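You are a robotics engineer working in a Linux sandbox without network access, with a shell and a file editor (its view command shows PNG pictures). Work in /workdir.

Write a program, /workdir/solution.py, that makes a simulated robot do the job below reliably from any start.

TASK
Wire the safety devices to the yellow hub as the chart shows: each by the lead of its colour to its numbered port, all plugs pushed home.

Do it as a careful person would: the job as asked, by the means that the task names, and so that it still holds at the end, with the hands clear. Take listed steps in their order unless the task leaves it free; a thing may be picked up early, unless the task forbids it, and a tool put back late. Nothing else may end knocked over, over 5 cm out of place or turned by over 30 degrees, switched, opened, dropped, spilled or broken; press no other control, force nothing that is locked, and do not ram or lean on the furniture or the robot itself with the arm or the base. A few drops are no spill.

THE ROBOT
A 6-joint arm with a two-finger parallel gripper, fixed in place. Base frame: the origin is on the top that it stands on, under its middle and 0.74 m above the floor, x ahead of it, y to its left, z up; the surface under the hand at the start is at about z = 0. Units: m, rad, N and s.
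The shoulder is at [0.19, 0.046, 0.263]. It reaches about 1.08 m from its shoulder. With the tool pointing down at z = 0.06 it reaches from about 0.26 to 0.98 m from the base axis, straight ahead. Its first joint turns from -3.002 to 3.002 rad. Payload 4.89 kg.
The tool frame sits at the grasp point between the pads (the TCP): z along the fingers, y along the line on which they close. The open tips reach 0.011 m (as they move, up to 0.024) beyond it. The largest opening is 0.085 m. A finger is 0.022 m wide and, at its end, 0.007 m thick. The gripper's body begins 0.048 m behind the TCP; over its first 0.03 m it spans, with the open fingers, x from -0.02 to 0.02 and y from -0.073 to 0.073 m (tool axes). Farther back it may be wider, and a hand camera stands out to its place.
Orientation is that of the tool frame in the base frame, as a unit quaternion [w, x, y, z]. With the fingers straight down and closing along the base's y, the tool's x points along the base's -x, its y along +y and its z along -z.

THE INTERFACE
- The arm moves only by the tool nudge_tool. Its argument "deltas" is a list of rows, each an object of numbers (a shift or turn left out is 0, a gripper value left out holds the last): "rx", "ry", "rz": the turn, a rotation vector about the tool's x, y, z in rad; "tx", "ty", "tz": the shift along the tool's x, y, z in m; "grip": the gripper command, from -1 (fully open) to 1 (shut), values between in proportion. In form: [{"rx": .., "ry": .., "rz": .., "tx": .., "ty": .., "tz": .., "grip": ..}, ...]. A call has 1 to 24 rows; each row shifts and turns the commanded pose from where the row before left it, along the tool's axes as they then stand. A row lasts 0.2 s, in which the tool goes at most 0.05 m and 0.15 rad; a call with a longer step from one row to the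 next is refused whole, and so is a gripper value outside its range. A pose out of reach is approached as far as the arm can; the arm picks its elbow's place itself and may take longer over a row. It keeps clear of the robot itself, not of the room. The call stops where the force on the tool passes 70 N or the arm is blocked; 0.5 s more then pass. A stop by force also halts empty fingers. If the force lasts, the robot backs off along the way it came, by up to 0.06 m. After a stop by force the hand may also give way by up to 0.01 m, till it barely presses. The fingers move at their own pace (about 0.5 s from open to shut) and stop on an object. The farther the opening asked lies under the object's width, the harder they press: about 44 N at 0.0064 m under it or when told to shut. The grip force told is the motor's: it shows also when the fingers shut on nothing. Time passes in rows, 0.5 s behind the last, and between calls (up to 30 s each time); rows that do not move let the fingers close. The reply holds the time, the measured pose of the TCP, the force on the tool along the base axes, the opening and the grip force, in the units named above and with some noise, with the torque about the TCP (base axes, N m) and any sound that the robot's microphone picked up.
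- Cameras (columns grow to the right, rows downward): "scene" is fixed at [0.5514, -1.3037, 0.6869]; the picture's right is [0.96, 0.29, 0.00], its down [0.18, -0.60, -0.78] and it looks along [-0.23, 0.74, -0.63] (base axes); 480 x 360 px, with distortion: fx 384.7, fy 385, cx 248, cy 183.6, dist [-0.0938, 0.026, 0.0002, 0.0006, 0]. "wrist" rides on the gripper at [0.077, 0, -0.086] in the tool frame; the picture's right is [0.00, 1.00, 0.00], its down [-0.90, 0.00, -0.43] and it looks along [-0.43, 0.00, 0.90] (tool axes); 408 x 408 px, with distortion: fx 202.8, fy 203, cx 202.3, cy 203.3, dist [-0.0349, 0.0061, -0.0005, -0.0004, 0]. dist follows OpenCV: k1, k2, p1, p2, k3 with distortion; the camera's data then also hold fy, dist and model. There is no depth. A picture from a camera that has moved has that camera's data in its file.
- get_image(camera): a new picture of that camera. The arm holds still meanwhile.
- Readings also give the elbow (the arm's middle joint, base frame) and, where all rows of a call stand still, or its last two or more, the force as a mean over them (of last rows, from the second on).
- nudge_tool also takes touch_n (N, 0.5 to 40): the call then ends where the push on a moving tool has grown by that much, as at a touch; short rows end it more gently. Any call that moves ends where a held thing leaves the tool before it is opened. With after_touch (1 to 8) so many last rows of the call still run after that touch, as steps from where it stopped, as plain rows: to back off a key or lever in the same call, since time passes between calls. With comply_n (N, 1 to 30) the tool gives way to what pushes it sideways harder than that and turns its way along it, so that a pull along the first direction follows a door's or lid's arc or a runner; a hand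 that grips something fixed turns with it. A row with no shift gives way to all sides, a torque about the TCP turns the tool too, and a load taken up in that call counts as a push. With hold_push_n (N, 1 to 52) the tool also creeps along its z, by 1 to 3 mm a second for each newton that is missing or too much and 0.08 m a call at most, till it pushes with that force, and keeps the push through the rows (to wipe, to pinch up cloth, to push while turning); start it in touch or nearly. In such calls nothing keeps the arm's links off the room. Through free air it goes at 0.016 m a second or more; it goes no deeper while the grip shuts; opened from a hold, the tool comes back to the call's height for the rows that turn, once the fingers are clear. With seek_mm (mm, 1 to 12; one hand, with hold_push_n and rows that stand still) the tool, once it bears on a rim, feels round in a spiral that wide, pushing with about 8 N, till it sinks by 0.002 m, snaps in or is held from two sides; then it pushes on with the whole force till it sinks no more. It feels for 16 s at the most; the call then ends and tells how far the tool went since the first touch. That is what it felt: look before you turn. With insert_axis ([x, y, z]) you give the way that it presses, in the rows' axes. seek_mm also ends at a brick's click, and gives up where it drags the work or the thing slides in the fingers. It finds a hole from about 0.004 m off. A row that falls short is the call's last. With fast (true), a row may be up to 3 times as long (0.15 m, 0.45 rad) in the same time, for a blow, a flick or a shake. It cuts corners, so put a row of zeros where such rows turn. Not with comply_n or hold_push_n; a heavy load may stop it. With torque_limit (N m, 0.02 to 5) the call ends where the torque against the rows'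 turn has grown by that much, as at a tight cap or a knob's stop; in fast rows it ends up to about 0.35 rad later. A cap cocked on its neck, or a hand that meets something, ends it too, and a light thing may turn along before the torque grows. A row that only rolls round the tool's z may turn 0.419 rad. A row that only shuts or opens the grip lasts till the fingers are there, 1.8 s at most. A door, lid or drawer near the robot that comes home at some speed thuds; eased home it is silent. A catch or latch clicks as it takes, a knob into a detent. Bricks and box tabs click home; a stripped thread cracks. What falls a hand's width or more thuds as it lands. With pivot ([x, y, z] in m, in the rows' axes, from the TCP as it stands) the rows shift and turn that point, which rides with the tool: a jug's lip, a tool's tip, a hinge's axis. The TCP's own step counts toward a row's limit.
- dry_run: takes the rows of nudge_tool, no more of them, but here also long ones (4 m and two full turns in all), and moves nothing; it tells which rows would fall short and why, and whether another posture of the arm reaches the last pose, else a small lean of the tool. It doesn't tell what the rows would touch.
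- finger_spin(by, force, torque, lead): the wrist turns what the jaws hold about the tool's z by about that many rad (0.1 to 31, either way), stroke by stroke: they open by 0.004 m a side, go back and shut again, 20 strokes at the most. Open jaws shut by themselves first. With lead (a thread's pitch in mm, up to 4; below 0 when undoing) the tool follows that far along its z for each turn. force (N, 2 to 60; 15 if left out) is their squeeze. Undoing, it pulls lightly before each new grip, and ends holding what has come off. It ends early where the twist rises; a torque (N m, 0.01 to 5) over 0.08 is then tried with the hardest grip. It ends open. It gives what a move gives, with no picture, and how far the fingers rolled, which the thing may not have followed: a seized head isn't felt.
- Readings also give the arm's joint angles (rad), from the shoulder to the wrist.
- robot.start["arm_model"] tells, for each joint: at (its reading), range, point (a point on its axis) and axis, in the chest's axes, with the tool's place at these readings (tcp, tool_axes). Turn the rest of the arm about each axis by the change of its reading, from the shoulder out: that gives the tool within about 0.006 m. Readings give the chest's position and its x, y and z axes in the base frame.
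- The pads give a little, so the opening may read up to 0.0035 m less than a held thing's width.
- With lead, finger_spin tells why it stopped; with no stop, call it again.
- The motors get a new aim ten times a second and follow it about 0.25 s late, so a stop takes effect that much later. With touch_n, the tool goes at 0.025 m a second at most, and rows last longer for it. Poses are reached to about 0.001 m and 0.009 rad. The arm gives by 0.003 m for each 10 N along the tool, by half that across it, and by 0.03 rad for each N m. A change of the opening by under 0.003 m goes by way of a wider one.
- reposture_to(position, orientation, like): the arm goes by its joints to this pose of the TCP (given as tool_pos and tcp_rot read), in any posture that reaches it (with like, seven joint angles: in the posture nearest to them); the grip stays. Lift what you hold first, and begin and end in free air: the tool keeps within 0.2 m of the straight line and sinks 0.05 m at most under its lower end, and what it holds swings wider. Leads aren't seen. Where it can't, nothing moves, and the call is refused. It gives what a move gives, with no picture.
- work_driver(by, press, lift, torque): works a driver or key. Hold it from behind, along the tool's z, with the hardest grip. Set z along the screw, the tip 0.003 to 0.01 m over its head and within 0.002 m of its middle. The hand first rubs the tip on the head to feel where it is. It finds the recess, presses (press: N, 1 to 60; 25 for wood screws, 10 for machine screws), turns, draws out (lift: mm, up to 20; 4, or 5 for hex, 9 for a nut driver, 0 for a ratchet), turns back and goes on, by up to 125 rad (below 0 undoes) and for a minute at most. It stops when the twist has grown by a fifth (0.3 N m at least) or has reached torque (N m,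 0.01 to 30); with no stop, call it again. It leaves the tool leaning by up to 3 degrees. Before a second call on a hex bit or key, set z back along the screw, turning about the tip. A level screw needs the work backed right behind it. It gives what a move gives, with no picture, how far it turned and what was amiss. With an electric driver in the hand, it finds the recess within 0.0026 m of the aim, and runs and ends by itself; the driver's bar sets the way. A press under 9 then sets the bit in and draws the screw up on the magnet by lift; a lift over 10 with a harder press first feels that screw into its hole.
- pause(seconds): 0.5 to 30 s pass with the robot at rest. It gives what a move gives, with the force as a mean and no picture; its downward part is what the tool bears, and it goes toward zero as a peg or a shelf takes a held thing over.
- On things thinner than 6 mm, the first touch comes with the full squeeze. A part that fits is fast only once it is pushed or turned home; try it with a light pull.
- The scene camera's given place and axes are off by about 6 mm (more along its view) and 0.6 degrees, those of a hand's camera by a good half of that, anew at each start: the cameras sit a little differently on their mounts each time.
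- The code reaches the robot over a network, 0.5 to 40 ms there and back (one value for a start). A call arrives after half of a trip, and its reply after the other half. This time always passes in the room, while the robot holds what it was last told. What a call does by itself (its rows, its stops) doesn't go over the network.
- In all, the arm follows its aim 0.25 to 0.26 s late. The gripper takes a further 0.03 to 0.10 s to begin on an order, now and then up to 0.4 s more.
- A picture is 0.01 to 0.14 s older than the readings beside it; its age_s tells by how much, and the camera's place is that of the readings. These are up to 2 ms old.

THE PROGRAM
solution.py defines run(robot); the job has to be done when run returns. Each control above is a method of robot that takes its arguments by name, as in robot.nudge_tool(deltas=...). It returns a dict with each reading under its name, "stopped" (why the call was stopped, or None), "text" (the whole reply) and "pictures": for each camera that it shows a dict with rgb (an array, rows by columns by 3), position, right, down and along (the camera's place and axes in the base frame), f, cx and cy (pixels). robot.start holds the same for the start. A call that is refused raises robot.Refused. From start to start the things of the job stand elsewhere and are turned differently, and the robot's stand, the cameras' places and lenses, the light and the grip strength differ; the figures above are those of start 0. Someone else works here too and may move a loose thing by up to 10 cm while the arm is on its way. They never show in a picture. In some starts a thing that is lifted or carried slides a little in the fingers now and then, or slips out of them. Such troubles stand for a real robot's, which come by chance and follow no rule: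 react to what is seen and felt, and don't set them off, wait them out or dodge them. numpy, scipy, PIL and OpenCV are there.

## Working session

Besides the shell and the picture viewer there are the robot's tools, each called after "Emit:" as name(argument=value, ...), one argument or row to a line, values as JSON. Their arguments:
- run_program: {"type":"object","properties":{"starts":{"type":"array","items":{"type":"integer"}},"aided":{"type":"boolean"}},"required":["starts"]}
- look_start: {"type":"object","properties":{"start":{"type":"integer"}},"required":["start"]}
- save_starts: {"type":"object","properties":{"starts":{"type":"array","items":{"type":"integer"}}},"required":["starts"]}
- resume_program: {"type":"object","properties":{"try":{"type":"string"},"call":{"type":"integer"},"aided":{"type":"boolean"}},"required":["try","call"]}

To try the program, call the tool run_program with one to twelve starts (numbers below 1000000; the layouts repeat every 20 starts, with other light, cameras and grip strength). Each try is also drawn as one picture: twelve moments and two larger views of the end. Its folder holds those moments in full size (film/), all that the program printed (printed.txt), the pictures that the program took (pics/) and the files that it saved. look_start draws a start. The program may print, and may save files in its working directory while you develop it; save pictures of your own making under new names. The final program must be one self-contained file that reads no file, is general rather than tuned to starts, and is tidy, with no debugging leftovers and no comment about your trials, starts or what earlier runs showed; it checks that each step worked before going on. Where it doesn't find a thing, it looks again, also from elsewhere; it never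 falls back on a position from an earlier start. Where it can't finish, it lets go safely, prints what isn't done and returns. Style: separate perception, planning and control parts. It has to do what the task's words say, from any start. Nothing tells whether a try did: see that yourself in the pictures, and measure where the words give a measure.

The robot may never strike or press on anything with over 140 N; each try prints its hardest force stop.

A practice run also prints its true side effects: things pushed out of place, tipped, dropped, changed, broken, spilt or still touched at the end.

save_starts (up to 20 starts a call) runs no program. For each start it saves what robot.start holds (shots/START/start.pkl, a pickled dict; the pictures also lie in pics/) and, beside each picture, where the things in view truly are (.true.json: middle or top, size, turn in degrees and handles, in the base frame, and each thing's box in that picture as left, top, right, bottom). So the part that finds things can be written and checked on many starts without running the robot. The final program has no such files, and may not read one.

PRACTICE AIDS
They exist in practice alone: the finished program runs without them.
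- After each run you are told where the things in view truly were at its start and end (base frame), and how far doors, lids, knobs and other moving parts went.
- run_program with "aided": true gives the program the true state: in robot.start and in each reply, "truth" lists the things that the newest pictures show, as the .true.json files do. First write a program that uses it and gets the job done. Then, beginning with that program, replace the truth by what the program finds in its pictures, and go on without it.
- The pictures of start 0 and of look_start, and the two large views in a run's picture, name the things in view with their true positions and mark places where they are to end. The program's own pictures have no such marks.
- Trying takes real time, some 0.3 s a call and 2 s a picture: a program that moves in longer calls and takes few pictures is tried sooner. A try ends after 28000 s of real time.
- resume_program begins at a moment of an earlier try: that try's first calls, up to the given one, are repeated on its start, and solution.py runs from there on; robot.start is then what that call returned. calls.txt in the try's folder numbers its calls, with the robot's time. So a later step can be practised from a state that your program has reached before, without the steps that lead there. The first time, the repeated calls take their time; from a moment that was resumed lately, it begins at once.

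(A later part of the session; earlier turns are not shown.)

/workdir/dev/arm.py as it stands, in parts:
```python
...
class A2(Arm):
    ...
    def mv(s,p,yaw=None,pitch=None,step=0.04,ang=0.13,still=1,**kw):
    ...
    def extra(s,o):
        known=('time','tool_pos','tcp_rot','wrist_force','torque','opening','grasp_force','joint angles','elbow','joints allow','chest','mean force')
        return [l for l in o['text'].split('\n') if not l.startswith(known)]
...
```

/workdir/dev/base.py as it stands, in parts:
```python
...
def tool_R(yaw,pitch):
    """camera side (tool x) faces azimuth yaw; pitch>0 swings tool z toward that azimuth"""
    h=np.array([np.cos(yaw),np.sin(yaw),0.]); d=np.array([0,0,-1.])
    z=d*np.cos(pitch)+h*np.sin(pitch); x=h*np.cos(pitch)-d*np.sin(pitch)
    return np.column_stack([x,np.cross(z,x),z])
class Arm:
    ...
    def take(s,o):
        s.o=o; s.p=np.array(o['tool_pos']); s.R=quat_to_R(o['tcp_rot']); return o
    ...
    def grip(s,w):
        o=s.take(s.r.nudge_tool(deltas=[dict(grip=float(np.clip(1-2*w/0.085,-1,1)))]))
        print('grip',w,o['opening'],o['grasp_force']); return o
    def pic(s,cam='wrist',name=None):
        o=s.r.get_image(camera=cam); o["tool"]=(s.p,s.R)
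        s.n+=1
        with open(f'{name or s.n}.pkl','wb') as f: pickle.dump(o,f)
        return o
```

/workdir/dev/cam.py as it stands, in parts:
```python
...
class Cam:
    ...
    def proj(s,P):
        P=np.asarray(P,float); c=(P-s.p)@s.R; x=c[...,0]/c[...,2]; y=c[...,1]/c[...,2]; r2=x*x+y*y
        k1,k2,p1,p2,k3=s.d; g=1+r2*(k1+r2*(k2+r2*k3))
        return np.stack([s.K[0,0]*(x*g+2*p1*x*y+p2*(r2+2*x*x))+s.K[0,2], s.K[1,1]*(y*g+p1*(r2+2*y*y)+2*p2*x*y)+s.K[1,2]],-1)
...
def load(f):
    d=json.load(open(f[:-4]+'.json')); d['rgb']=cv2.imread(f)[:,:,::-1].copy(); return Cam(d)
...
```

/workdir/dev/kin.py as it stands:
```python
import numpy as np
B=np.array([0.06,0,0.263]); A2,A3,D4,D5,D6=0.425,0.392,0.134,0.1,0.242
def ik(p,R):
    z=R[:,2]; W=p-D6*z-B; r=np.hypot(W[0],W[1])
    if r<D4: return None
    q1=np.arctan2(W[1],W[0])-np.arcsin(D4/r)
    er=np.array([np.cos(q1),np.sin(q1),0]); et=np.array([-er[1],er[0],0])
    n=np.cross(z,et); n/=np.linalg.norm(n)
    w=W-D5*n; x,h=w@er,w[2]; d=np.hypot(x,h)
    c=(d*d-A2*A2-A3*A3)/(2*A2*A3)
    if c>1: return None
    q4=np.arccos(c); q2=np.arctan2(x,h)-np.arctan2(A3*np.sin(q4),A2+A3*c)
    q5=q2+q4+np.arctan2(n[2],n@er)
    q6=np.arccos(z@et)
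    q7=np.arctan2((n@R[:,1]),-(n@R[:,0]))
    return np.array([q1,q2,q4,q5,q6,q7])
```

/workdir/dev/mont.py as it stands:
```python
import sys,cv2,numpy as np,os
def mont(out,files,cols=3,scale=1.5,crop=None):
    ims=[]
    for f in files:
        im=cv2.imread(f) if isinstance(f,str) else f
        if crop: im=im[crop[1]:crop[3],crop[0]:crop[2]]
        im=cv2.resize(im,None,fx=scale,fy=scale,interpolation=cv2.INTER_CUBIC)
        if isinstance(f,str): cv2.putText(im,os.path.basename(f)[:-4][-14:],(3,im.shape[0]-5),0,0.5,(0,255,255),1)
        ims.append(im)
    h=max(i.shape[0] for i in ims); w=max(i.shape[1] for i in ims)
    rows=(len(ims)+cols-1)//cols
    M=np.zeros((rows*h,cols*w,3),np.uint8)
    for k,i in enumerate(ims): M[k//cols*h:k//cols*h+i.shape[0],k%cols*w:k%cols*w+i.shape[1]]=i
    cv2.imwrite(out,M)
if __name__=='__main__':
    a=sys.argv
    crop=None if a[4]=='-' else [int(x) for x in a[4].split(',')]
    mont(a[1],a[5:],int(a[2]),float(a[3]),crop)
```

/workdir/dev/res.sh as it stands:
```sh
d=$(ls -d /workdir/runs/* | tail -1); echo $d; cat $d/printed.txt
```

Emit:
run_program(
  starts=[7],
)

```text
start 7: the program ran to its end; ended at 29 s after 24 calls; force stops 0; side effects: none; picture: runs/006_start7/film.png
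truly, at the start (base frame, m): red lead middle [0.841, -0.6, 0.003]; red plug middle [0.88, -0.487, 0.007], turned 171.0 degrees; red plug middle [0.838, -0.481, 0.007], turned 171.0 degrees; green lead middle [0.329, -0.021, 0.003]; green plug middle [0.424, 0.053, 0.007], turned 138.0 degrees; green plug middle [0.393, 0.081, 0.007], turned 138.0 degrees; blue lead middle [0.73, -0.429, 0.003]; blue plug middle [0.844, -0.391, 0.007], turned 118.0 degrees; blue plug middle [0.824, -0.354, 0.007], turned 118.0 degrees; orange lead middle [0.294, 0.087, 0.003]; orange plug middle [0.365, 0.184, 0.007], turned 153.0 degrees; orange plug middle [0.328, 0.203, 0.007], turned 153.0 degrees; white lead middle [0.607, -0.477, 0.004]; white plug middle [0.703, -0.404, 0.008], turned 136.0 degrees; white plug middle [0.672, -0.376, 0.007], turned 137.0 degrees; purple lead middle [0.226, 0.008, 0.005]
truly, at the end (base frame, m): red plug middle [0.88, -0.487, 0.007], turned 171.0 degrees; green lead middle [0.329, -0.021, 0.003]; green plug middle [0.424, 0.053, 0.007], turned 138.0 degrees; green plug middle [0.393, 0.081, 0.007], turned 138.0 degrees; blue plug middle [0.844, -0.391, 0.007], turned 118.0 degrees; blue plug middle [0.824, -0.354, 0.007], turned 118.0 degrees; orange lead middle [0.294, 0.087, 0.003]; orange plug middle [0.365, 0.184, 0.007], turned 153.0 degrees; orange plug middle [0.328, 0.203, 0.007], turned 153.0 degrees; purple lead middle [0.226, 0.008, 0.005]; purple plug middle [0.331, 0.068, 0.008], turned 129.0 degrees; purple plug middle [0.303, 0.099, 0.008], turned 128.0 degrees
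[0.4879 0.3355 0.5461] -1.3838129223381235
mv [ 0.3  -0.35  0.45] err [-1.3 -0.7  0.7] [ 0.002 -0.    -0.   ] F [0.9, 0.0, 0.4] t 1.7 op 0.0852 []
mv [0.45 0.   0.45] err [ 1.5 -1.8 -2.8] [ 0.002 -0.    -0.   ] F [-0.4, -0.4, 1.4] t 4.4 op 0.0852 []
mv [0.4879 0.3355 0.4861] err [1.6 1.8 3.8] [-0.002 -0.002  0.001] F [-0.8, -0.4, 0.2] t 6.9 op 0.0852 []
grip 0.03 0.0304 0.1
real 5.990328788757324
real 6.844645023345947
mv [0.4879 0.3355 0.4861] err [-2.7  0.5 -0. ] [ 0.003 -0.003  0.003] F [0.7, 0.7, 0.3] t 11.4 op 0.0304 []
mv [0.4879 0.3355 0.4861] err [ 0.  -1.8 -0. ] [ 0.004  0.002 -0.308] F [-0.3, -0.4, 0.0] t 14.1 op 0.0304 ['out of reach, approached as far as the arm can: row 11 (row 11: joint 6 at its end (1 is at the shoulder); short by 0.001 m and 0.052 rad)']
mv [0.4879 0.3355 0.4861] err [-0.2 -3.  -0.2] [-0.011 -0.001  2.625] F [-0.4, 0.1, 0.2] t 18.3 op 0.0304 []
real 15.286765575408936
[0.4877 0.3325 0.4859] [0.407, 0.082, 0.0, 1.384, 1.466, 1.562, 1.276]
[0.4877 0.3325 0.4859] [0.407, 0.082, 0.0, 1.384, 1.466, 1.562, 1.276]
[0.4877 0.3325 0.4859] [0.407, 0.082, 0.0, 1.384, 1.466, 1.562, 1.276]
[0.4877 0.3325 0.4859] [0.407, 0.082, 0.0, 1.384, 1.466, 1.562, 1.276]
[-0.4  0.3  0. ] [0.408, 0.08, 0.0, 1.384, 1.466, 1.562, 1.278]
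[-0.2  0.2 -1.1] [0.408, 0.08, 0.0, 1.388, 1.468, 1.562, 1.278]
[ 0.5  0.6 -1.4] [0.41, 0.082, 0.0, 1.389, 1.471, 1.562, 1.278]
[-0.1  0.1 -0.9] [0.408, 0.082, 0.0, 1.393, 1.475, 1.562, 1.278]
[ 0.  -0.1 -1.1] [0.408, 0.082, 0.0, 1.395, 1.477, 1.562, 1.278]
[ 0.2  0.  -0.9] [0.408, 0.082, 0.0, 1.398, 1.48, 1.562, 1.278]
[-0.1  0.2 -1. ] [0.41, 0.08, 0.0, 1.4, 1.482, 1.562, 1.278]
[ 0.  -0.1 -0.9] [0.41, 0.08, 0.0, 1.403, 1.485, 1.562, 1.278]
real 24.502654314041138
```

```bash
cd /workdir; cat > tmp/t.py <<'EOF'
import sys,pickle,glob; sys.path.insert(0,'dev')
from cam import *; from mont import mont
d=sorted(glob.glob('runs/006*'))[0]; ims=[]
for n in ['s1','s2','s3','s4']:
    o=pickle.load(open(f'{d}/{n}.pkl','rb')); c=Cam(o['pictures']['scene']); p,R=o['tool']
    im=cv2.resize((255*(c.rgb[:,:,::-1]/255.)**0.6).astype(np.uint8),None,fx=2,fy=2,interpolation=cv2.INTER_CUBIC)
    for z in np.arange(-0.16,0.03,0.02):
        for x in np.arange(-0.1,0.101,0.02):
            q=[x,0,z] if n in('s1','s3') else [0,x,z]
            u=c.proj(p+R@q)*2+.5; cv2.circle(im,(int(u[0]),int(u[1])),2,(0,0,255) if abs(x)<1e-6 or abs(z)<1e-6 else (0,255,0),-1)
    ims.append(im)
mont('tmp/a.png',ims,2,1)
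EOF
python3 tmp/t.py
```

```text
(no output)
```

View /workdir/tmp/a.png

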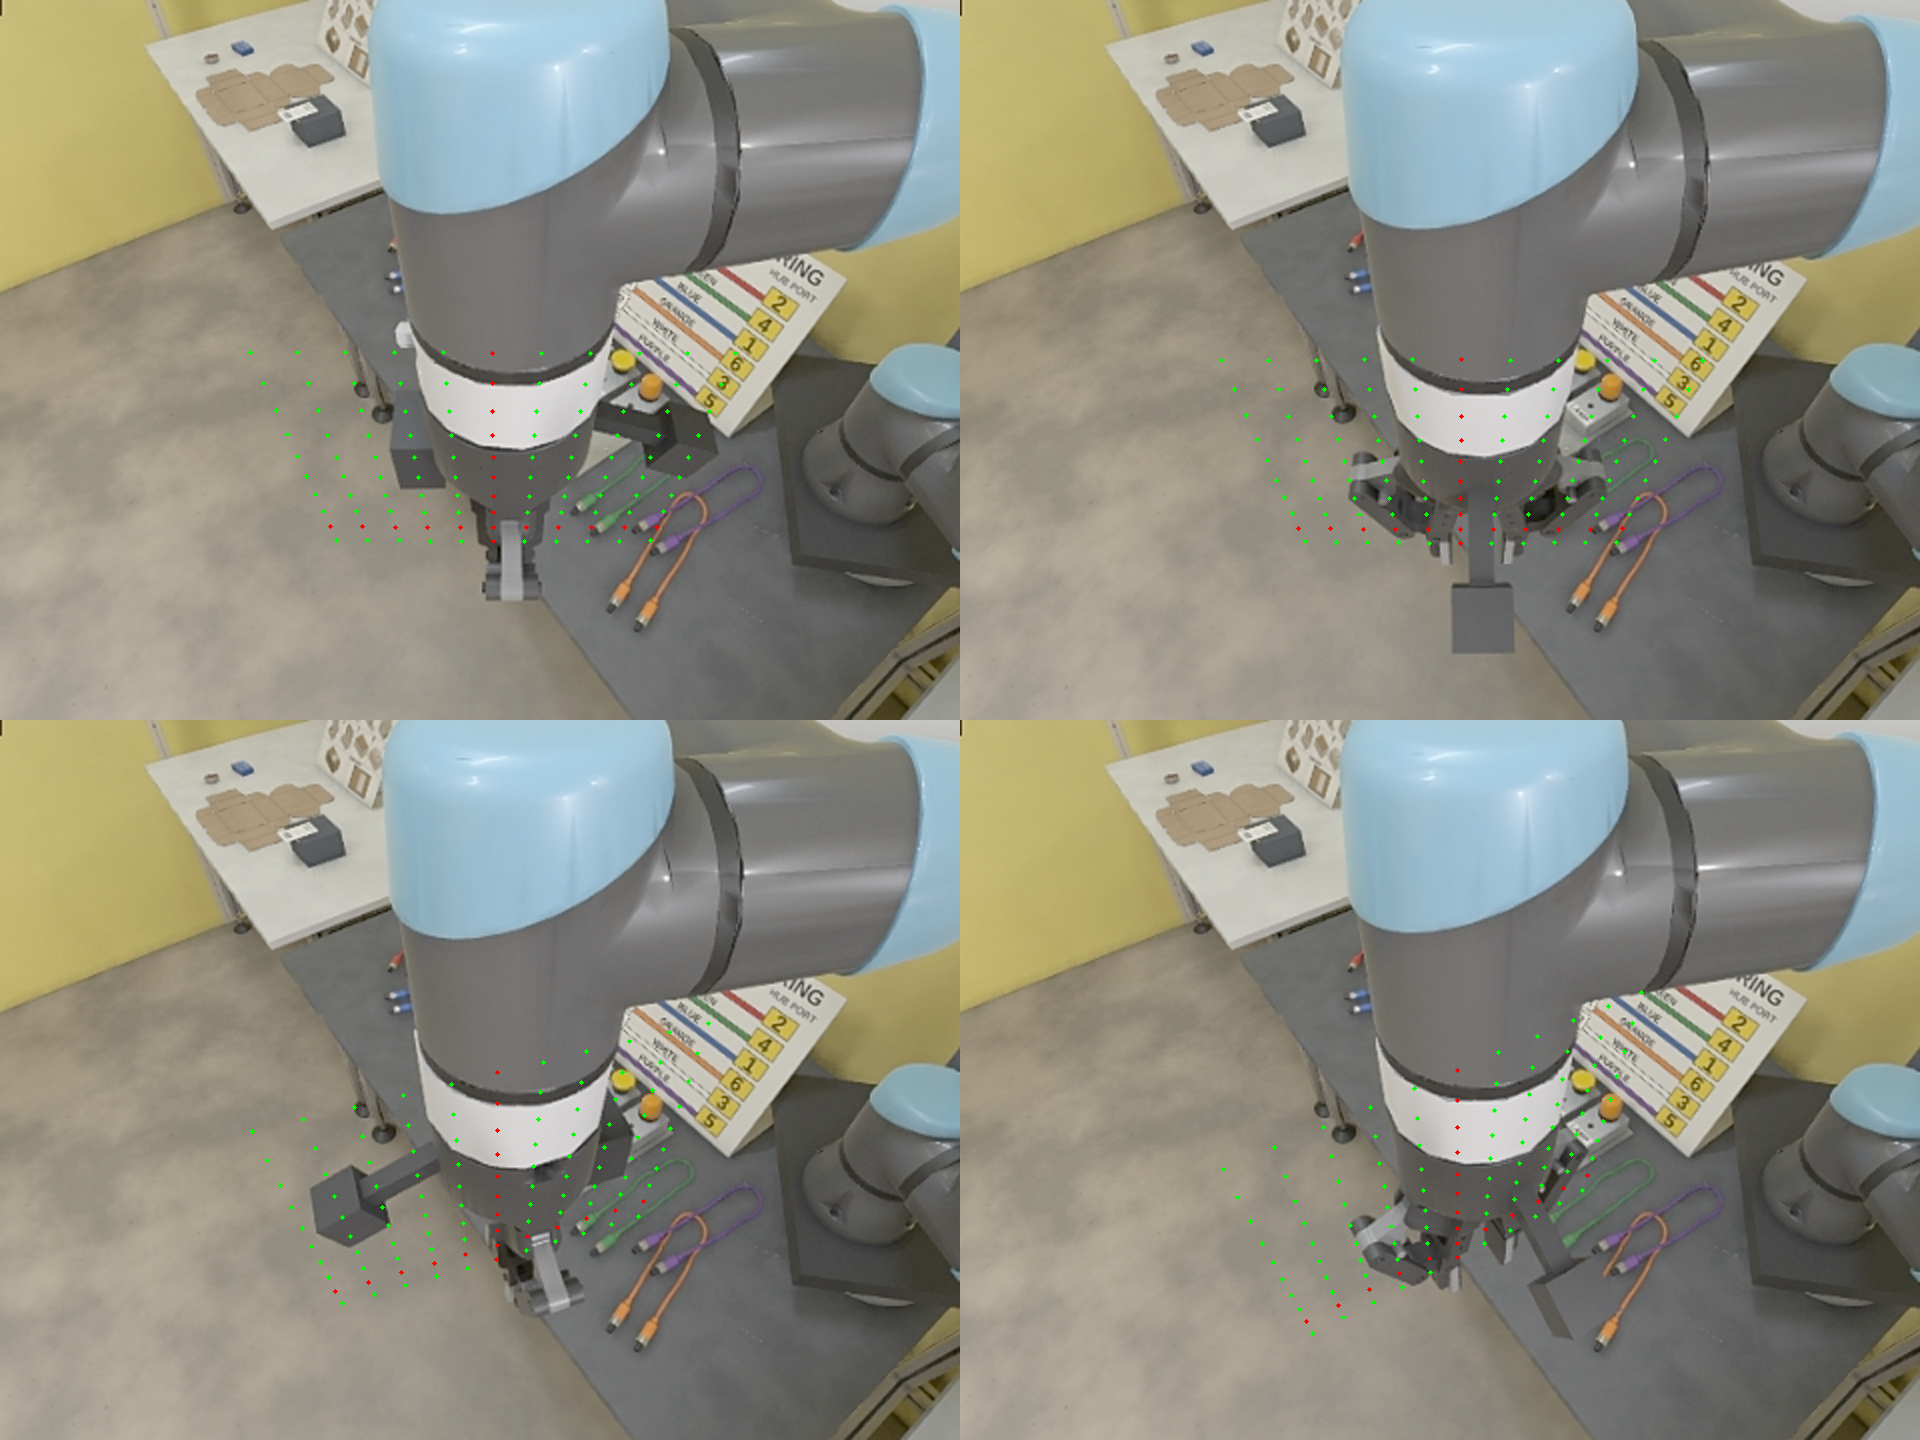

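```bash
cd /workdir; grep -n . runs/005*/calls.txt | tail -12 | tr '\n' ';'; cat > solution.py <<'EOF'
import sys; sys.path.insert(0,'/workdir/dev')
from arm import *
def run(robot):
    a=A2(robot); print(a.p,a.yaw,a.pitch)
    p0=a.p.copy()
    for i in range(7):
        o=a.mv(a.p+[0,0,0.003],still=2); print(a.p,o.get('mean force'))
    a.mv(a.p+[0,0,0.2]); a.mv([0.39,-0.3,0.25],np.pi,0); a.mv([0.39,-0.3,0.03]); a.grip(0.03); a.mv([0.39,-0.4,0.2])
    for yaw,pitch,x in [(np.pi,np.pi/2,0.215),(np.pi,np.pi/3,0.205),(0,-np.pi/2,0.21),(0,-np.pi/4,0.175)]:
        if abs(yaw-a.yaw)>1:
            a.mv([0.36,-0.55,0.25],a.yaw,0); a.mv([0.36,-0.55,0.25],yaw,0)
        a.mv([x,-0.585,0.17],yaw,pitch)
        a.mv([x,-0.585,0.07],step=0.004,touch_n=3); print('TOUCH',yaw,pitch,a.p,a.o['torque']); a.pic('scene')
        a.mv([x,-0.585,0.2])
EOF
```

```text
39:39 45.1 s nudge_tool;40:40 45.2 s get_image;41:41 46.1 s nudge_tool;42:42 46.1 s get_image;43:43 47.4 s nudge_tool;44:44 47.4 s get_image;45:45 47.4 s get_image;46:46 48.8 s nudge_tool;47:47 48.8 s get_image;48:48 51.5 s nudge_tool;49:49 51.5 s get_image;50:50 51.6 s get_image;
```

Emit:
resume_program(
  try="runs/005_start0",
  call=40,
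)

```text
start 0: the program ran to its end; ended at 107 s after 34 calls; force stops 0; side effects: none; picture: runs/007_start0/film.png
truly, at the start (base frame, m): red lead middle [0.292, -0.932, 0.003]; red plug middle [0.406, -0.896, 0.007], turned 118.0 degrees; red plug middle [0.386, -0.858, 0.007], turned 118.0 degrees; green lead middle [0.289, -0.238, 0.003]; green plug middle [0.401, -0.264, 0.007], turned 78.0 degrees; green plug middle [0.41, -0.223, 0.007], turned 78.0 degrees; blue lead middle [0.102, -0.9, 0.003]; blue plug middle [0.216, -0.863, 0.007], turned 118.0 degrees; blue plug middle [0.196, -0.826, 0.007], turned 118.0 degrees; orange lead middle [0.303, -0.004, 0.003]; orange plug middle [0.394, -0.083, 0.007], turned 59.0 degrees; orange plug middle [0.415, -0.047, 0.007], turned 59.0 degrees; white lead middle [0.257, -0.74, 0.003]; white plug middle [0.372, -0.766, 0.007], turned 81.0 degrees; white plug middle [0.378, -0.725, 0.007], turned 81.0 degrees; purple lead middle [0.225, -0.161, 0.003]
truly, at the end (base frame, m): red lead middle [0.292, -0.932, 0.003]; red plug middle [0.406, -0.896, 0.007], turned 118.0 degrees; red plug middle [0.386, -0.858, 0.007], turned 118.0 degrees; green lead middle [0.305, -0.281, 0.013]; green plug middle [0.385, -0.318, 0.011], turned 77.0 degrees; green plug middle [0.256, -0.396, 0.015], turned -45.0 degrees; blue lead middle [0.102, -0.9, 0.003]; blue plug middle [0.216, -0.863, 0.007], turned 118.0 degrees; blue plug middle [0.196, -0.826, 0.007], turned 118.0 degrees; orange lead middle [0.303, -0.004, 0.003]; orange plug middle [0.394, -0.083, 0.007], turned 59.0 degrees; orange plug middle [0.415, -0.047, 0.007], turned 59.0 degrees; white lead middle [0.257, -0.74, 0.003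]; white plug middle [0.372, -0.766, 0.007], turned 81.0 degrees; white plug middle [0.378, -0.725, 0.007], turned 81.0 degrees; purple lead middle [0.225, -0.161, 0.003]
08, 0.09]
mv [ 0.3106 -0.4902  0.2808] err [-0.1 -0.8  0.3] [0.    0.003 0.003] F [0.1, 0.0, 0.0] t 54.8 op 0.014 []
mv [ 0.39 -0.3   0.25] err [ 0.2  1.9 -0.9] [-0.002 -0.004  0.002] F [0.0, 0.0, -0.3] t 58.1 op 0.014 []
mv [ 0.39 -0.3   0.03] err [-2.5 -2.1  1.3] [ 0.002 -0.     0.002] F [0.0, 0.2, -0.4] t 60.0 op 0.014 []
grip 0.03 0.03 0.0
mv [ 0.39 -0.4   0.2 ] err [ 1.9  0.5 -1.9] [0.    0.    0.002] F [0.0, -0.1, 1.0] t 62.7 op 0.03 []
mv [ 0.215 -0.585  0.17 ] err [ 1.5 -0.4  0.2] [ 0.006 -0.003  0.003] F [-0.6, -0.4, -0.3] t 66.0 op 0.03 []
STOP stopped in row 22: the force on the tool changed by as much as was asked; the co
mv [ 0.215 -0.585  0.07 ] err [-0.9 -1.1 23. ] [-0.003 -0.003 -0.006] F [-0.6, 0.3, 0.1] t 70.9 op 0.03 ["stopped in row 22: the force on the tool changed by as much as was asked; the commanded pose now lies on the row's line, as far along as the tool got"]
TOUCH 3.141592653589793 1.5707963267948966 [ 0.2141 -0.5861  0.093 ] [-0.03, -0.09, 0.02]
mv [ 0.215 -0.585  0.2  ] err [0.9 0.6 0.5] [-0.004  0.003  0.004] F [0.1, 1.0, -0.8] t 72.2 op 0.03 []
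mv [ 0.205 -0.585  0.17 ] err [0.6 0.8 0.2] [ 0.001  0.004 -0.002] F [1.1, 0.2, -0.5] t 74.0 op 0.03 []
mv [ 0.205 -0.585  0.07 ] err [0.  0.2 1.7] [ 0.001  0.004 -0.002] F [0.7, -0.1, -0.1] t 80.4 op 0.03 []
TOUCH 3.141592653589793 1.0471975511965976 [ 0.205  -0.5848  0.0717] [-0.01, 0.02, -0.01]
mv [ 0.205 -0.585  0.2  ] err [-1.2 -0.6  1.4] [ 0.    -0.007 -0.004] F [-0.2, -0.1, 0.0] t 82.0 op 0.03 []
mv [ 0.36 -0.55  0.25] err [-0.7  1.8 -0.1] [ 0.004 -0.     0.002] F [0.4, 0.0, 0.6] t 84.5 op 0.03 []
mv [ 0.36 -0.55  0.25] err [ 0.8 -0.3 -2. ] [-0.002 -0.002  0.   ] F [0.5, 1.7, -0.9] t 90.8 op 0.03 []
mv [ 0.21  -0.585  0.17 ] err [-0.7 -2.6 -0.1] [-0.003  0.031 -0.008] F [0.2, -0.7, 0.5] t 94.1 op 0.03 []
mv [ 0.21  -0.585  0.07 ] err [ 0.  -2.2 95.7] [-0.003  0.028 -0.017] F [-0.1, -1.1, 0.6] t 95.7 op 0.03 []
TOUCH 0 -1.5707963267948966 [ 0.21   -0.5872  0.1657] [-0.03, 0.0, 0.02]
mv [ 0.21  -0.585  0.2  ] err [-0.6 -0.5  0.8] [-0.004  0.031 -0.007] F [0.5, 0.4, -0.4] t 96.7 op 0.03 []
mv [ 0.175 -0.585  0.17 ] err [0.1 0.9 1.1] [-0.005 -0.031  0.015] F [-0.2, -0.9, 0.5] t 98.8 op 0.03 []
mv [ 0.175 -0.585  0.07 ] err [-2.3  1.3 -0.5] [ 0.002 -0.    -0.005] F [-0.5, -0.7, -0.1] t 105.3 op 0.03 []
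TOUCH 0 -0.7853981633974483 [ 0.1727 -0.5837  0.0695] [0.02, -0.02, 0.02]
mv [ 0.175 -0.585  0.2  ] err [-1.2 -0.6  2.3] [-0.006  0.001  0.   ] F [-0.3, 0.0, 0.2] t 106.8 op 0.03 []
```

```bash
cd /workdir; sh dev/res.sh | cut -c1-150 | head -20; python3 dev/mont.py tmp/a.png 4 2 150,60,400,280 $(ls runs/007*/pics/*scene.png | tail -n 4)
```

```text
/workdir/runs/007_start0
[ 0.3105 -0.4907  0.0594] 3.1216238388956676 1.5907623332333456
mv [ 0.3105 -0.4907  0.0624] err [-0.1  0.1 -1.8] [ 0.    -0.006 -0.006] F [-1.2, 1.2, -9.7] t 46.3 op 0.014 []
[ 0.3104 -0.4906  0.0606] [-0.51, 1.16, -8.77]
mv [ 0.3104 -0.4906  0.0636] err [0.2 0.3 1.8] [0.003 0.008 0.   ] F [-3.8, -1.0, -0.7] t 47.4 op 0.014 []
[ 0.3106 -0.4903  0.0654] [-2.4, -0.17, -3.5]
mv [ 0.3106 -0.4903  0.0684] err [-0.1  0.   0.5] [0.    0.003 0.003] F [-3.1, 0.0, -1.7] t 48.6 op 0.014 ['heard: pop']
[ 0.3105 -0.4903  0.0689] [-3.61, 0.66, -1.03]
mv [ 0.3105 -0.4903  0.0719] err [ 0.6 -0.9 -0.3] [ 0.    -0.006  0.   ] F [0.9, 0.7, -0.1] t 49.7 op 0.014 []
[ 0.3111 -0.4912  0.0716] [-0.04, -0.01, -0.47]
mv [ 0.3111 -0.4912  0.0746] err [-0.1  0.   0. ] [0.    0.003 0.003] F [0.4, -0.2, -0.5] t 50.8 op 0.014 []
[ 0.311  -0.4912  0.0746] [-0.35, -0.05, 0.03]
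mv [ 0.311  -0.4912  0.0776] err [-0.3  0.8  0.7] [0.    0.003 0.003] F [0.1, -0.1, -1.5] t 51.9 op 0.014 []
[ 0.3107 -0.4904  0.0783] [-0.07, -0.35, -0.42]
mv [ 0.3107 -0.4904  0.0813] err [-0.1  0.2 -0.5] [ 0.    -0.003 -0.008] F [0.2, -0.4, -0.4] t 53.0 op 0.014 []
[ 0.3106 -0.4902  0.0808] [-0.04, -0.08, 0.09]
mv [ 0.3106 -0.4902  0.2808] err [-0.1 -0.8  0.3] [0.    0.003 0.003] F [0.1, 0.0, 0.0] t 54.8 op 0.014 []
mv [ 0.39 -0.3   0.25] err [ 0.2  1.9 -0.9] [-0.002 -0.004  0.002] F [0.0, 0.0, -0.3] t 58.1 op 0.014 []
mv [ 0.39 -0.3   0.03] err [-2.5 -2.1  1.3] [ 0.002 -0.     0.002] F [0.0, 0.2, -0.4] t 60.0 op 0.014 []
grip 0.03 0.03 0.0
```

View /workdir/tmp/a.png

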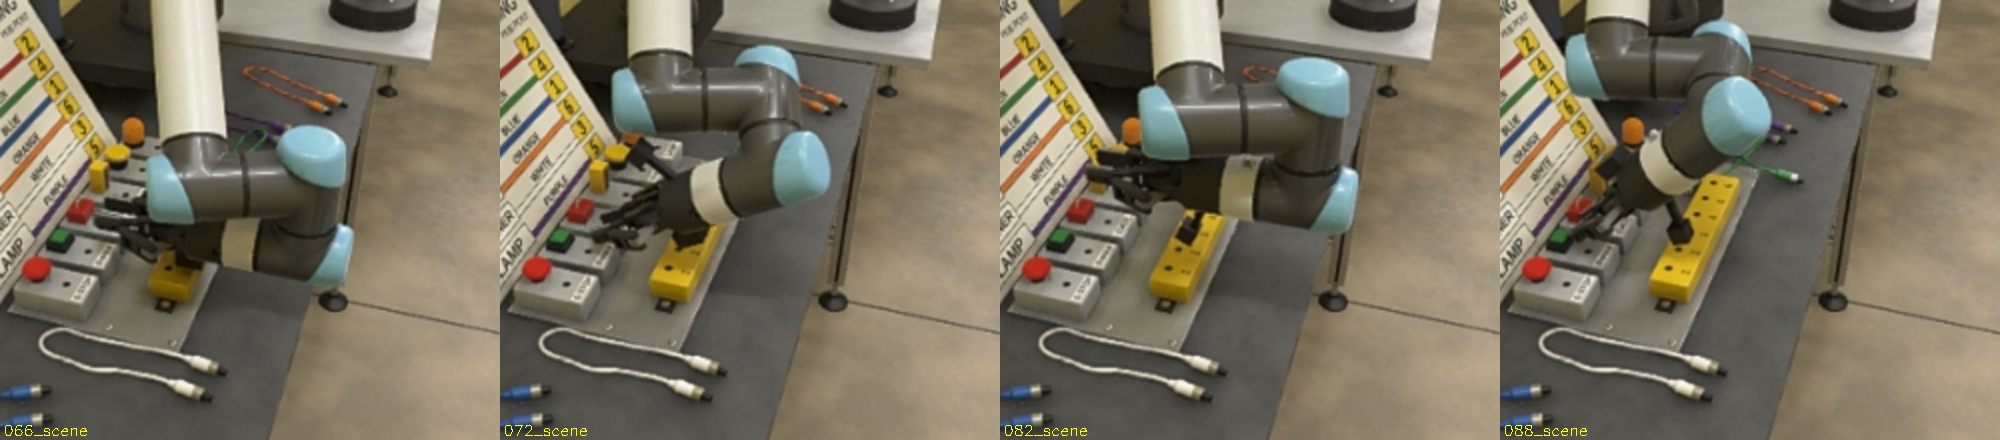

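```bash
cd /workdir; cat > tmp/t.py <<'EOF'
import sys,pickle,glob,time; sys.path.insert(0,'dev')
from cam import *; from mont import mont
def top(c,z,o,th,res,ur,vr):
    u=np.arange(ur[0],ur[1],res); v=np.arange(vr[0],vr[1],res); U,V=np.meshgrid(u,v,indexing='ij')
    P=np.stack([o[0]+U*np.cos(th)-V*np.sin(th),o[1]+U*np.sin(th)+V*np.cos(th),np.full_like(U,z)],-1)
    uv=c.proj(P).astype(np.float32); cc=(P-c.p)@c.R; bad=(cc[...,2]<0.02)|(np.hypot(cc[...,0],cc[...,1])>1.6*cc[...,2]); uv[bad]=-10
    return cv2.remap(c.rgb,uv[...,0],uv[...,1],cv2.INTER_LINEAR)
def tint(im,h,w,s0):
    hsv=cv2.cvtColor(im.astype(np.float32)/255,cv2.COLOR_RGB2HSV); d=np.abs((hsv[...,0]-h+180)%360-180)
    return np.clip((w-d)/(0.4*w),0,1)*np.clip((hsv[...,1]-s0)/0.15,0,1)*np.clip(hsv[...,2]/0.1-0.5,0,1)
def find(c):
    res=0.006; im=top(c,0.04,(0,0),0,res,(-1.1,1.1),(-1.1,1.1)); n=im.shape[0]
    Y=tint(im,47,14,0.5); Rd=top(c,0.055,(0,0),0,res,(-1.1,1.1),(-1.1,1.1))
    best=(-9,)
    g=np.arange(-40,41)*res; X,Yy=np.meshgrid(g,g,indexing='ij')
    maps=[Y,cv2.dilate(tint(Rd,0,14,0.5),np.ones((3,3))),cv2.dilate(tint(Rd,125,40,0.35),np.ones((3,3))),cv2.dilate(tint(Rd,26,12,0.5),np.ones((3,3)))]
    for th in np.radians(np.arange(0,360,5)):
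        U=X*np.cos(th)+Yy*np.sin(th); V=-X*np.sin(th)+Yy*np.cos(th)
        def box(u0,u1,v0,v1): m=((U>u0)&(U<u1)&(V>v0)&(V<v1)).astype(np.float32); return m
        hub=box(-0.018,0.036,-0.125,0.125); ring=box(-0.09,0.11,-0.2,0.2)-box(-0.05,0.07,-0.16,0.16)
        sp=lambda v:(lambda m:m/m.sum())(box(-0.17,-0.14,v-0.015,v+0.015))
        K=[hub/hub.sum()-1.5*ring/ring.sum(),0.15*(sp(-.17)+sp(-.034)),0.15*sp(-.102),0.15*sp(.17)]
        S=sum(cv2.filter2D(m.astype(np.float32),-1,k.astype(np.float32),borderType=cv2.BORDER_CONSTANT) for m,k in zip(maps,K))
        i,j=np.unravel_index(S.argmax(),S.shape)
        if S[i,j]>best[0]: best=(S[i,j],-1.1+i*res,-1.1+j*res,th)
    return best
ims=[];out={}
for s in range(20):
    d=pickle.load(open(f'shots/{s}/start.pkl','rb')); c=Cam(d['pictures']['scene']); t=time.time()
    b=find(c); th=b[3]; rel=np.array([0.06-b[1],-b[2]]); print(s,np.round(b[:3],3),round(np.degrees(th)),'J1 in board',np.round([rel@[np.cos(th),np.sin(th)],rel@[-np.sin(th),np.cos(th)]],3),round(time.time()-t,2))
    im=top(c,0.0,b[1:3],th,0.003,(-0.55,0.25),(-0.65,0.7))[:,:,::-1].copy()
    for u in (0.05,0.1,0.15): cv2.line(im,(0,int((u+.55)/.003)),(450,int((u+.55)/.003)),(0,255,255),1)
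    cv2.putText(im,str(s),(5,20),0,0.7,(255,255,255),2); ims.append(im)
mont('tmp/a.png',ims,4,1)
EOF
python3 tmp/t.py
```

```text
0 [ 1.595  0.298 -0.494] 0 J1 in board [-0.238  0.494] 2.67
1 [ 1.585  0.292 -0.5  ] 0 J1 in board [-0.232  0.5  ] 2.22
2 [ 1.554  0.25  -0.506] 0 J1 in board [-0.19   0.506] 2.13
3 [ 1.588  0.556 -0.146] 45 J1 in board [-0.247  0.454] 2.14
4 [ 1.593  0.292 -0.512] 0 J1 in board [-0.232  0.512] 2.2
5 [ 1.575  0.574 -0.164] 45 J1 in board [-0.247  0.479] 2.78
6 [ 1.533  0.568 -0.134] 45 J1 in board [-0.264  0.454] 2.94
7 [ 1.57   0.556 -0.152] 45 J1 in board [-0.243  0.458] 2.28
8 [ 1.55   0.298 -0.518] 0 J1 in board [-0.238  0.518] 2.62
9 [ 1.514  0.556 -0.152] 45 J1 in board [-0.243  0.458] 2.3
10 [ 1.585  0.274 -0.506] 0 J1 in board [-0.214  0.506] 3.37
11 [ 1.524  0.568 -0.17 ] 45 J1 in board [-0.239  0.479] 2.86
12 [ 1.599  0.292 -0.518] 0 J1 in board [-0.232  0.518] 2.54
13 [1.574 0.514 0.286] 90 J1 in board [-0.286  0.454] 2.15
14 [ 1.578  0.556 -0.152] 45 J1 in board [-0.243  0.458] 2.17
15 [ 1.585  0.304 -0.512] 0 J1 in board [-0.244  0.512] 2.16
16 [ 1.593  0.286 -0.506] 0 J1 in board [-0.226  0.506] 2.16
17 [ 1.586  0.586 -0.152] 45 J1 in board [-0.264  0.479] 2.3
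18 [ 1.574  0.316 -0.512] 0 J1 in board [-0.256  0.512] 2.49
19 [ 1.565  0.28  -0.53 ] 0 J1 in board [-0.22  0.53] 2.48
```

View /workdir/tmp/a.png

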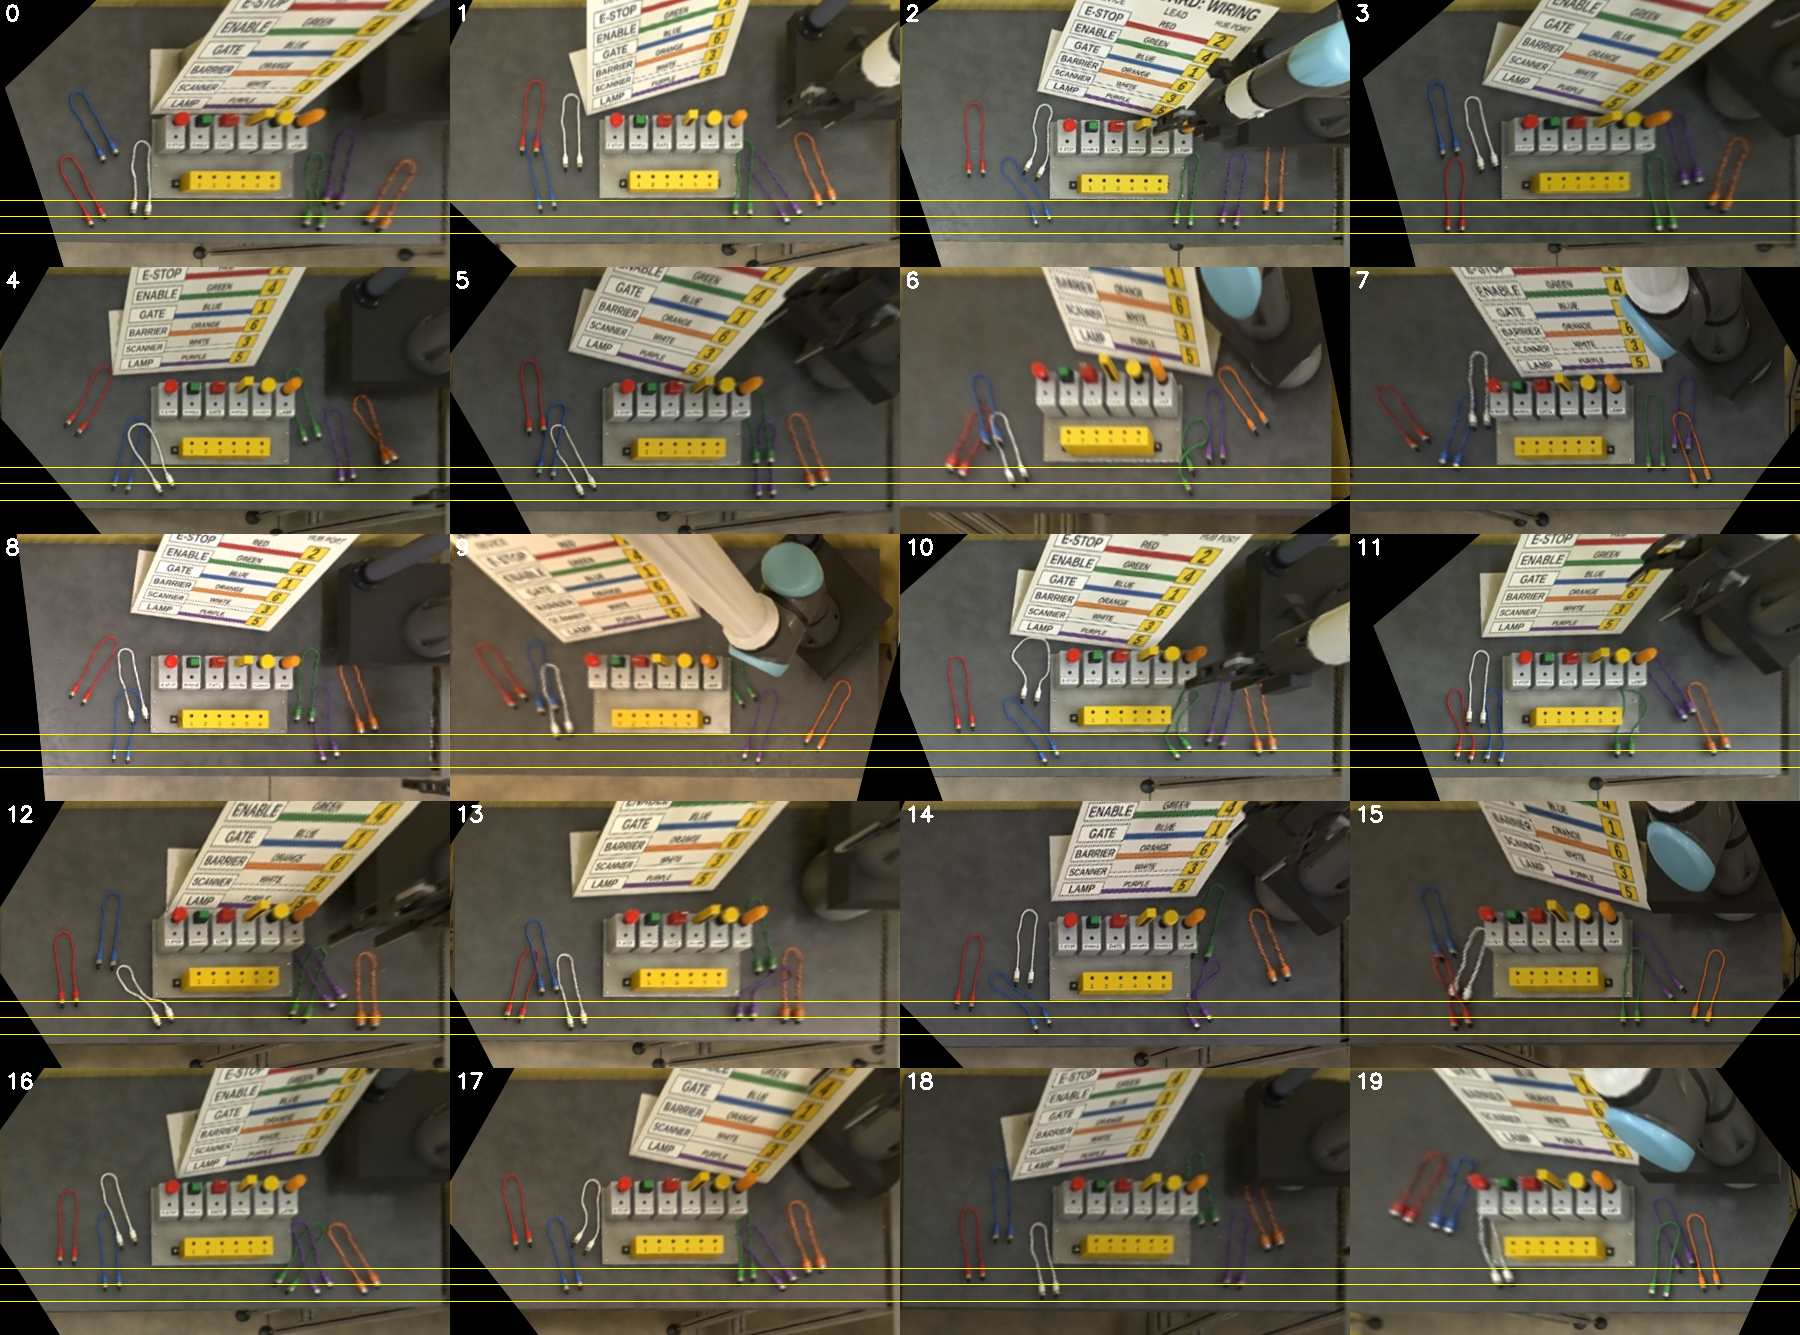

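```bash
cd /workdir; cat > solution.py <<'EOF'
import sys; sys.path.insert(0,'/workdir/dev')
from arm import *
O=np.array([0.292,-0.510,0]); TOP=0.041
def B(u,v,z): return O+[u,v,z]
def run(robot):
    a=A2(robot); rad=np.radians
    a.extra=lambda o,e=a.extra:[l[:60] for l in e(o)]
    def truth(col):
        o=a.pic(); return [t for t in o['truth'] if t['name']==col+' plug']
    def pick(c,yaw,pitch=rad(-15)):
        d=np.array([np.cos(yaw),np.sin(yaw),0]); G=np.array(c)-0.005*d
        y=yaw+np.pi; y=(y-(-1.2+0.2))%(2*np.pi)+(-1.2+0.2)
        R=tool_R(y,pitch); g=np.array([0.0,0,0.0235-0.0035/np.cos(pitch)]); T=G-R@g
        a.mv([*T[:2],0.15],y,pitch); a.grip(0.028); a.mv(T+[0,0,0.02]); a.mv(T,step=0.005); a.grip(0)
        return R.T@(np.array(c)+0.0265*d-a.p)
    def insert(tip,S,yaw,pitch):
        R=tool_R(yaw,pitch); T=S-R@tip
        a.mv(T+[0,0,0.06],yaw,pitch); a.mv(T+[0,0,0.006],step=0.015); a.pic()
        o=a.take(robot.nudge_tool(deltas=[dict(tx=0)]*3,hold_push_n=20,seek_mm=4,insert_axis=(a.R.T@[0,0,-1]).tolist())); print('SEEK',o['time'],a.p+a.R@tip-S,a.extra(o))
    def lead(col,c,yaw,dev,port,vB):
        H=B(0,-0.14+0.04*port,TOP); D=B(-0.1125,-0.238+0.068*dev,TOP)
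        tip=pick(c,yaw)
        a.mv([a.p[0]-0.05,a.p[1],0.33]); a.pic('scene')
        a.mv(B(0.12,vB,0.36),np.pi); a.pic('scene'); a.pic()
        a.mv(B(0.10,vB+0.3*(H[1]-O[1]-vB),0.25),np.pi,rad(15)); a.pic('scene')
        insert(tip,H,np.pi,rad(75)); a.pic('scene')
        a.grip(0.024)
        G=H+[0,0,0.021]
        for p in (60,45,30,20,10):
            R=tool_R(np.pi,rad(p)); g=np.array([0,0,0.02-0.008*(75-p)/65]); a.mv(G-R@g,np.pi,rad(p),still=0)
        a.grip(0); a.pic('scene'); a.pic()
        tip=a.R.T@(H-[0,0,0.012]-a.p)
        a.mv(a.p+[0,0,0.016],step=0.004); a.mv(a.p+[0,0,0.08])
        insert(tip,D,np.pi,rad(10)); a.pic('scene')
        a.grip(0.024); a.mv(a.p+[0.01,0,0.06],step=0.02); a.mv(B(0.08,vB/2,0.25),np.pi,0); a.pic('scene')
        P=[t for t in truth(col) if t['centre'][2]<0.045][0]; print(P)
        tip=pick(P['centre'],rad(P['yaw']-90)); a.pic()
        a.mv(a.p+[0,0,0.12]); a.mv(H+[0.06,0,0.15],np.pi,rad(30)); a.pic('scene')
        insert(tip,H,np.pi,rad(75))
        a.grip(0.024); a.mv(a.p+[0.06,0,0.02],step=0.02); a.pic();a.mv(B(0.08,0,0.25),np.pi,0.3); a.pic('scene'); a.pic()
    lead('white',[0.378,-0.725,0.007],rad(-9),5,3,-0.08)
    lead('green',[0.401,-0.264,0.007],rad(-12),2,4,0.08)
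EOF
```

```text
(no output)
```

Emit:
run_program(
  starts=[0],
  aided=true,
)

```text
start 0: the program ran to its end; ended at 163 s after 114 calls; force stops 0; side effects: none; picture: runs/008_start0/film.png
truly, at the start (base frame, m): red lead middle [0.292, -0.932, 0.003]; red plug middle [0.406, -0.896, 0.007], turned 118.0 degrees; red plug middle [0.386, -0.858, 0.007], turned 118.0 degrees; green lead middle [0.289, -0.238, 0.003]; green plug middle [0.401, -0.264, 0.007], turned 78.0 degrees; green plug middle [0.41, -0.223, 0.007], turned 78.0 degrees; blue lead middle [0.102, -0.9, 0.003]; blue plug middle [0.216, -0.863, 0.007], turned 118.0 degrees; blue plug middle [0.196, -0.826, 0.007], turned 118.0 degrees; orange lead middle [0.303, -0.004, 0.003]; orange plug middle [0.394, -0.083, 0.007], turned 59.0 degrees; orange plug middle [0.415, -0.047, 0.007], turned 59.0 degrees; white lead middle [0.257, -0.74, 0.003]; white plug middle [0.372, -0.766, 0.007], turned 81.0 degrees; white plug middle [0.378, -0.725, 0.007], turned 81.0 degrees; purple lead middle [0.225, -0.161, 0.003]
truly, at the end (base frame, m): red lead middle [0.292, -0.932, 0.003]; red plug middle [0.406, -0.896, 0.007], turned 118.0 degrees; red plug middle [0.386, -0.858, 0.007], turned 118.0 degrees; green lead middle [0.134, -0.548, 0.078]; green plug middle [0.18, -0.611, 0.055], turned 90.0 degrees; green plug middle [0.262, -0.488, 0.047], turned 94.0 degrees; blue lead middle [0.102, -0.9, 0.003]; blue plug middle [0.216, -0.863, 0.007], turned 118.0 degrees; blue plug middle [0.196, -0.826, 0.007], turned 118.0 degrees; orange lead middle [0.303, -0.004, 0.003]; orange plug middle [0.394, -0.083, 0.007], turned 59.0 degrees; orange plug middle [0.415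, -0.047, 0.007], turned 59.0 degrees; white lead middle [0.131, -0.483, 0.087]; white plug middle [0.247, -0.529, 0.024], turned 52.0 degrees; white plug middle [0.18, -0.409, 0.055], turned 90.0 degrees; purple lead middle [0.225, -0.161, 0.003]
    0.0744] err [ 0.2 -0.7 -1.2] [ 0.001  0.005 -0.006] F [-0.1, -0.4, 0.1] t 110.9 op 0.0241 []
mv [ 0.2941 -0.49    0.0738] err [-0.8  1.1  0.6] [ 0.002 -0.     0.004] F [0.6, 0.0, 0.0] t 111.8 op 0.0241 []
grip 0 0.0143 43.7
mv [ 0.2934 -0.4893  0.0906] err [ 0.2  0.4 -0.4] [-0.004  0.002 -0.004] F [-0.3, -0.3, -0.4] t 114.3 op 0.0138 ['heard: pop']
mv [ 0.2936 -0.4889  0.1702] err [-0.9  0.4 -0.6] [ 0.002 -0.     0.004] F [0.2, -0.9, -0.7] t 115.6 op 0.0138 []
mv [ 0.1809 -0.6115  0.1466] err [ 0.6 -1.3 -2.7] [-0.001 -0.002 -0.006] F [0.1, 0.0, 0.0] t 117.5 op 0.0138 []
mv [ 0.1809 -0.6115  0.0926] err [ 0.2 -0.7  1.9] [-0.002 -0.002  0.004] F [-0.4, -0.1, -0.7] t 119.0 op 0.0138 []
SEEK 123.2 [ 0.0004  0.0013 -0.0123] ['the tool went since the first touch: [0.0002, 0.0009, -0.011', 'heard: snap', 'stopped in row 3: it sank and bears again, or is held from t']
grip 0.024 0.0238 0.0
mv [ 0.1912 -0.611   0.1343] err [ 0.7 -0.7  0.2] [-0.    -0.     0.004] F [0.0, -0.2, -0.4] t 125.9 op 0.0238 []
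mv [ 0.372 -0.47   0.25 ] err [-0.5  0.8 -0.7] [ 0.002  0.004 -0.006] F [0.0, -0.6, -0.2] t 128.0 op 0.0238 []
{'name': 'green plug', 'centre': [0.246, -0.42, 0.021], 'size': [0.014, 0.014, 0.053], 'yaw': 136.0, 'tilt': 71, 'foot_top_z': [0.002, 0.039]}
mv [ 0.239  -0.4273  0.15  ] err [-0.7 -1.1  1.5] [-0.001 -0.007  0.   ] F [0.2, -0.2, 0.1] t 130.2 op 0.0238 []
grip 0.028 0.028 0.0
mv [ 0.239  -0.4273  0.0602] err [ 0.2 -1.  -0.3] [ 0.003  0.004 -0.001] F [0.9, 0.1, -1.2] t 132.2 op 0.028 []
mv [ 0.239  -0.4273  0.0402] err [ 1.7  2.5 -0.8] [-0.002 -0.     0.001] F [-0.4, 0.2, -0.1] t 133.8 op 0.028 []
grip 0 0.0146 43.6
mv [ 0.2407 -0.4248  0.1593] err [-1.2  0.9  3.1] [-0.001  0.002  0.001] F [0.3, -0.5, 0.2] t 136.0 op 0.0146 []
mv [ 0.352 -0.49   0.191] err [-0.4 -0.5 -2.1] [ 0.001 -0.008  0.002] F [-0.3, 0.5, -0.8] t 138.6 op 0.0146 []
mv [ 0.3103 -0.4895  0.1346] err [-0.9 -0.6  0.5] [-0.002  0.001 -0.001] F [0.1, 0.2, -0.2] t 140.7 op 0.0146 []
mv [ 0.3103 -0.4895  0.0806] err [-0.5  0.8  0.3] [-0.002  0.001 -0.001] F [-0.2, -0.1, 0.1] t 142.2 op 0.0146 []
SEEK 158.6 [ 0.0077 -0.0004 -0.0054] ['the tool went since the first touch: [0.0091, -0.0021, -0.00', 'stopped in row 3: it sank and bears again, or is held from t']
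grip 0.024 0.0238 0.0
mv [ 0.3794 -0.4905  0.0884] err [-0.7 -0.3 -0.1] [ 0.004  0.001 -0.002] F [1.0, 0.4, 0.7] t 161.0 op 0.0238 []
mv [ 0.372 -0.51   0.25 ] err [2.9 0.1 0.5] [0.002 0.001 0.002] F [0.4, -0.1, 0.0] t 163.4 op 0.0238 []
```

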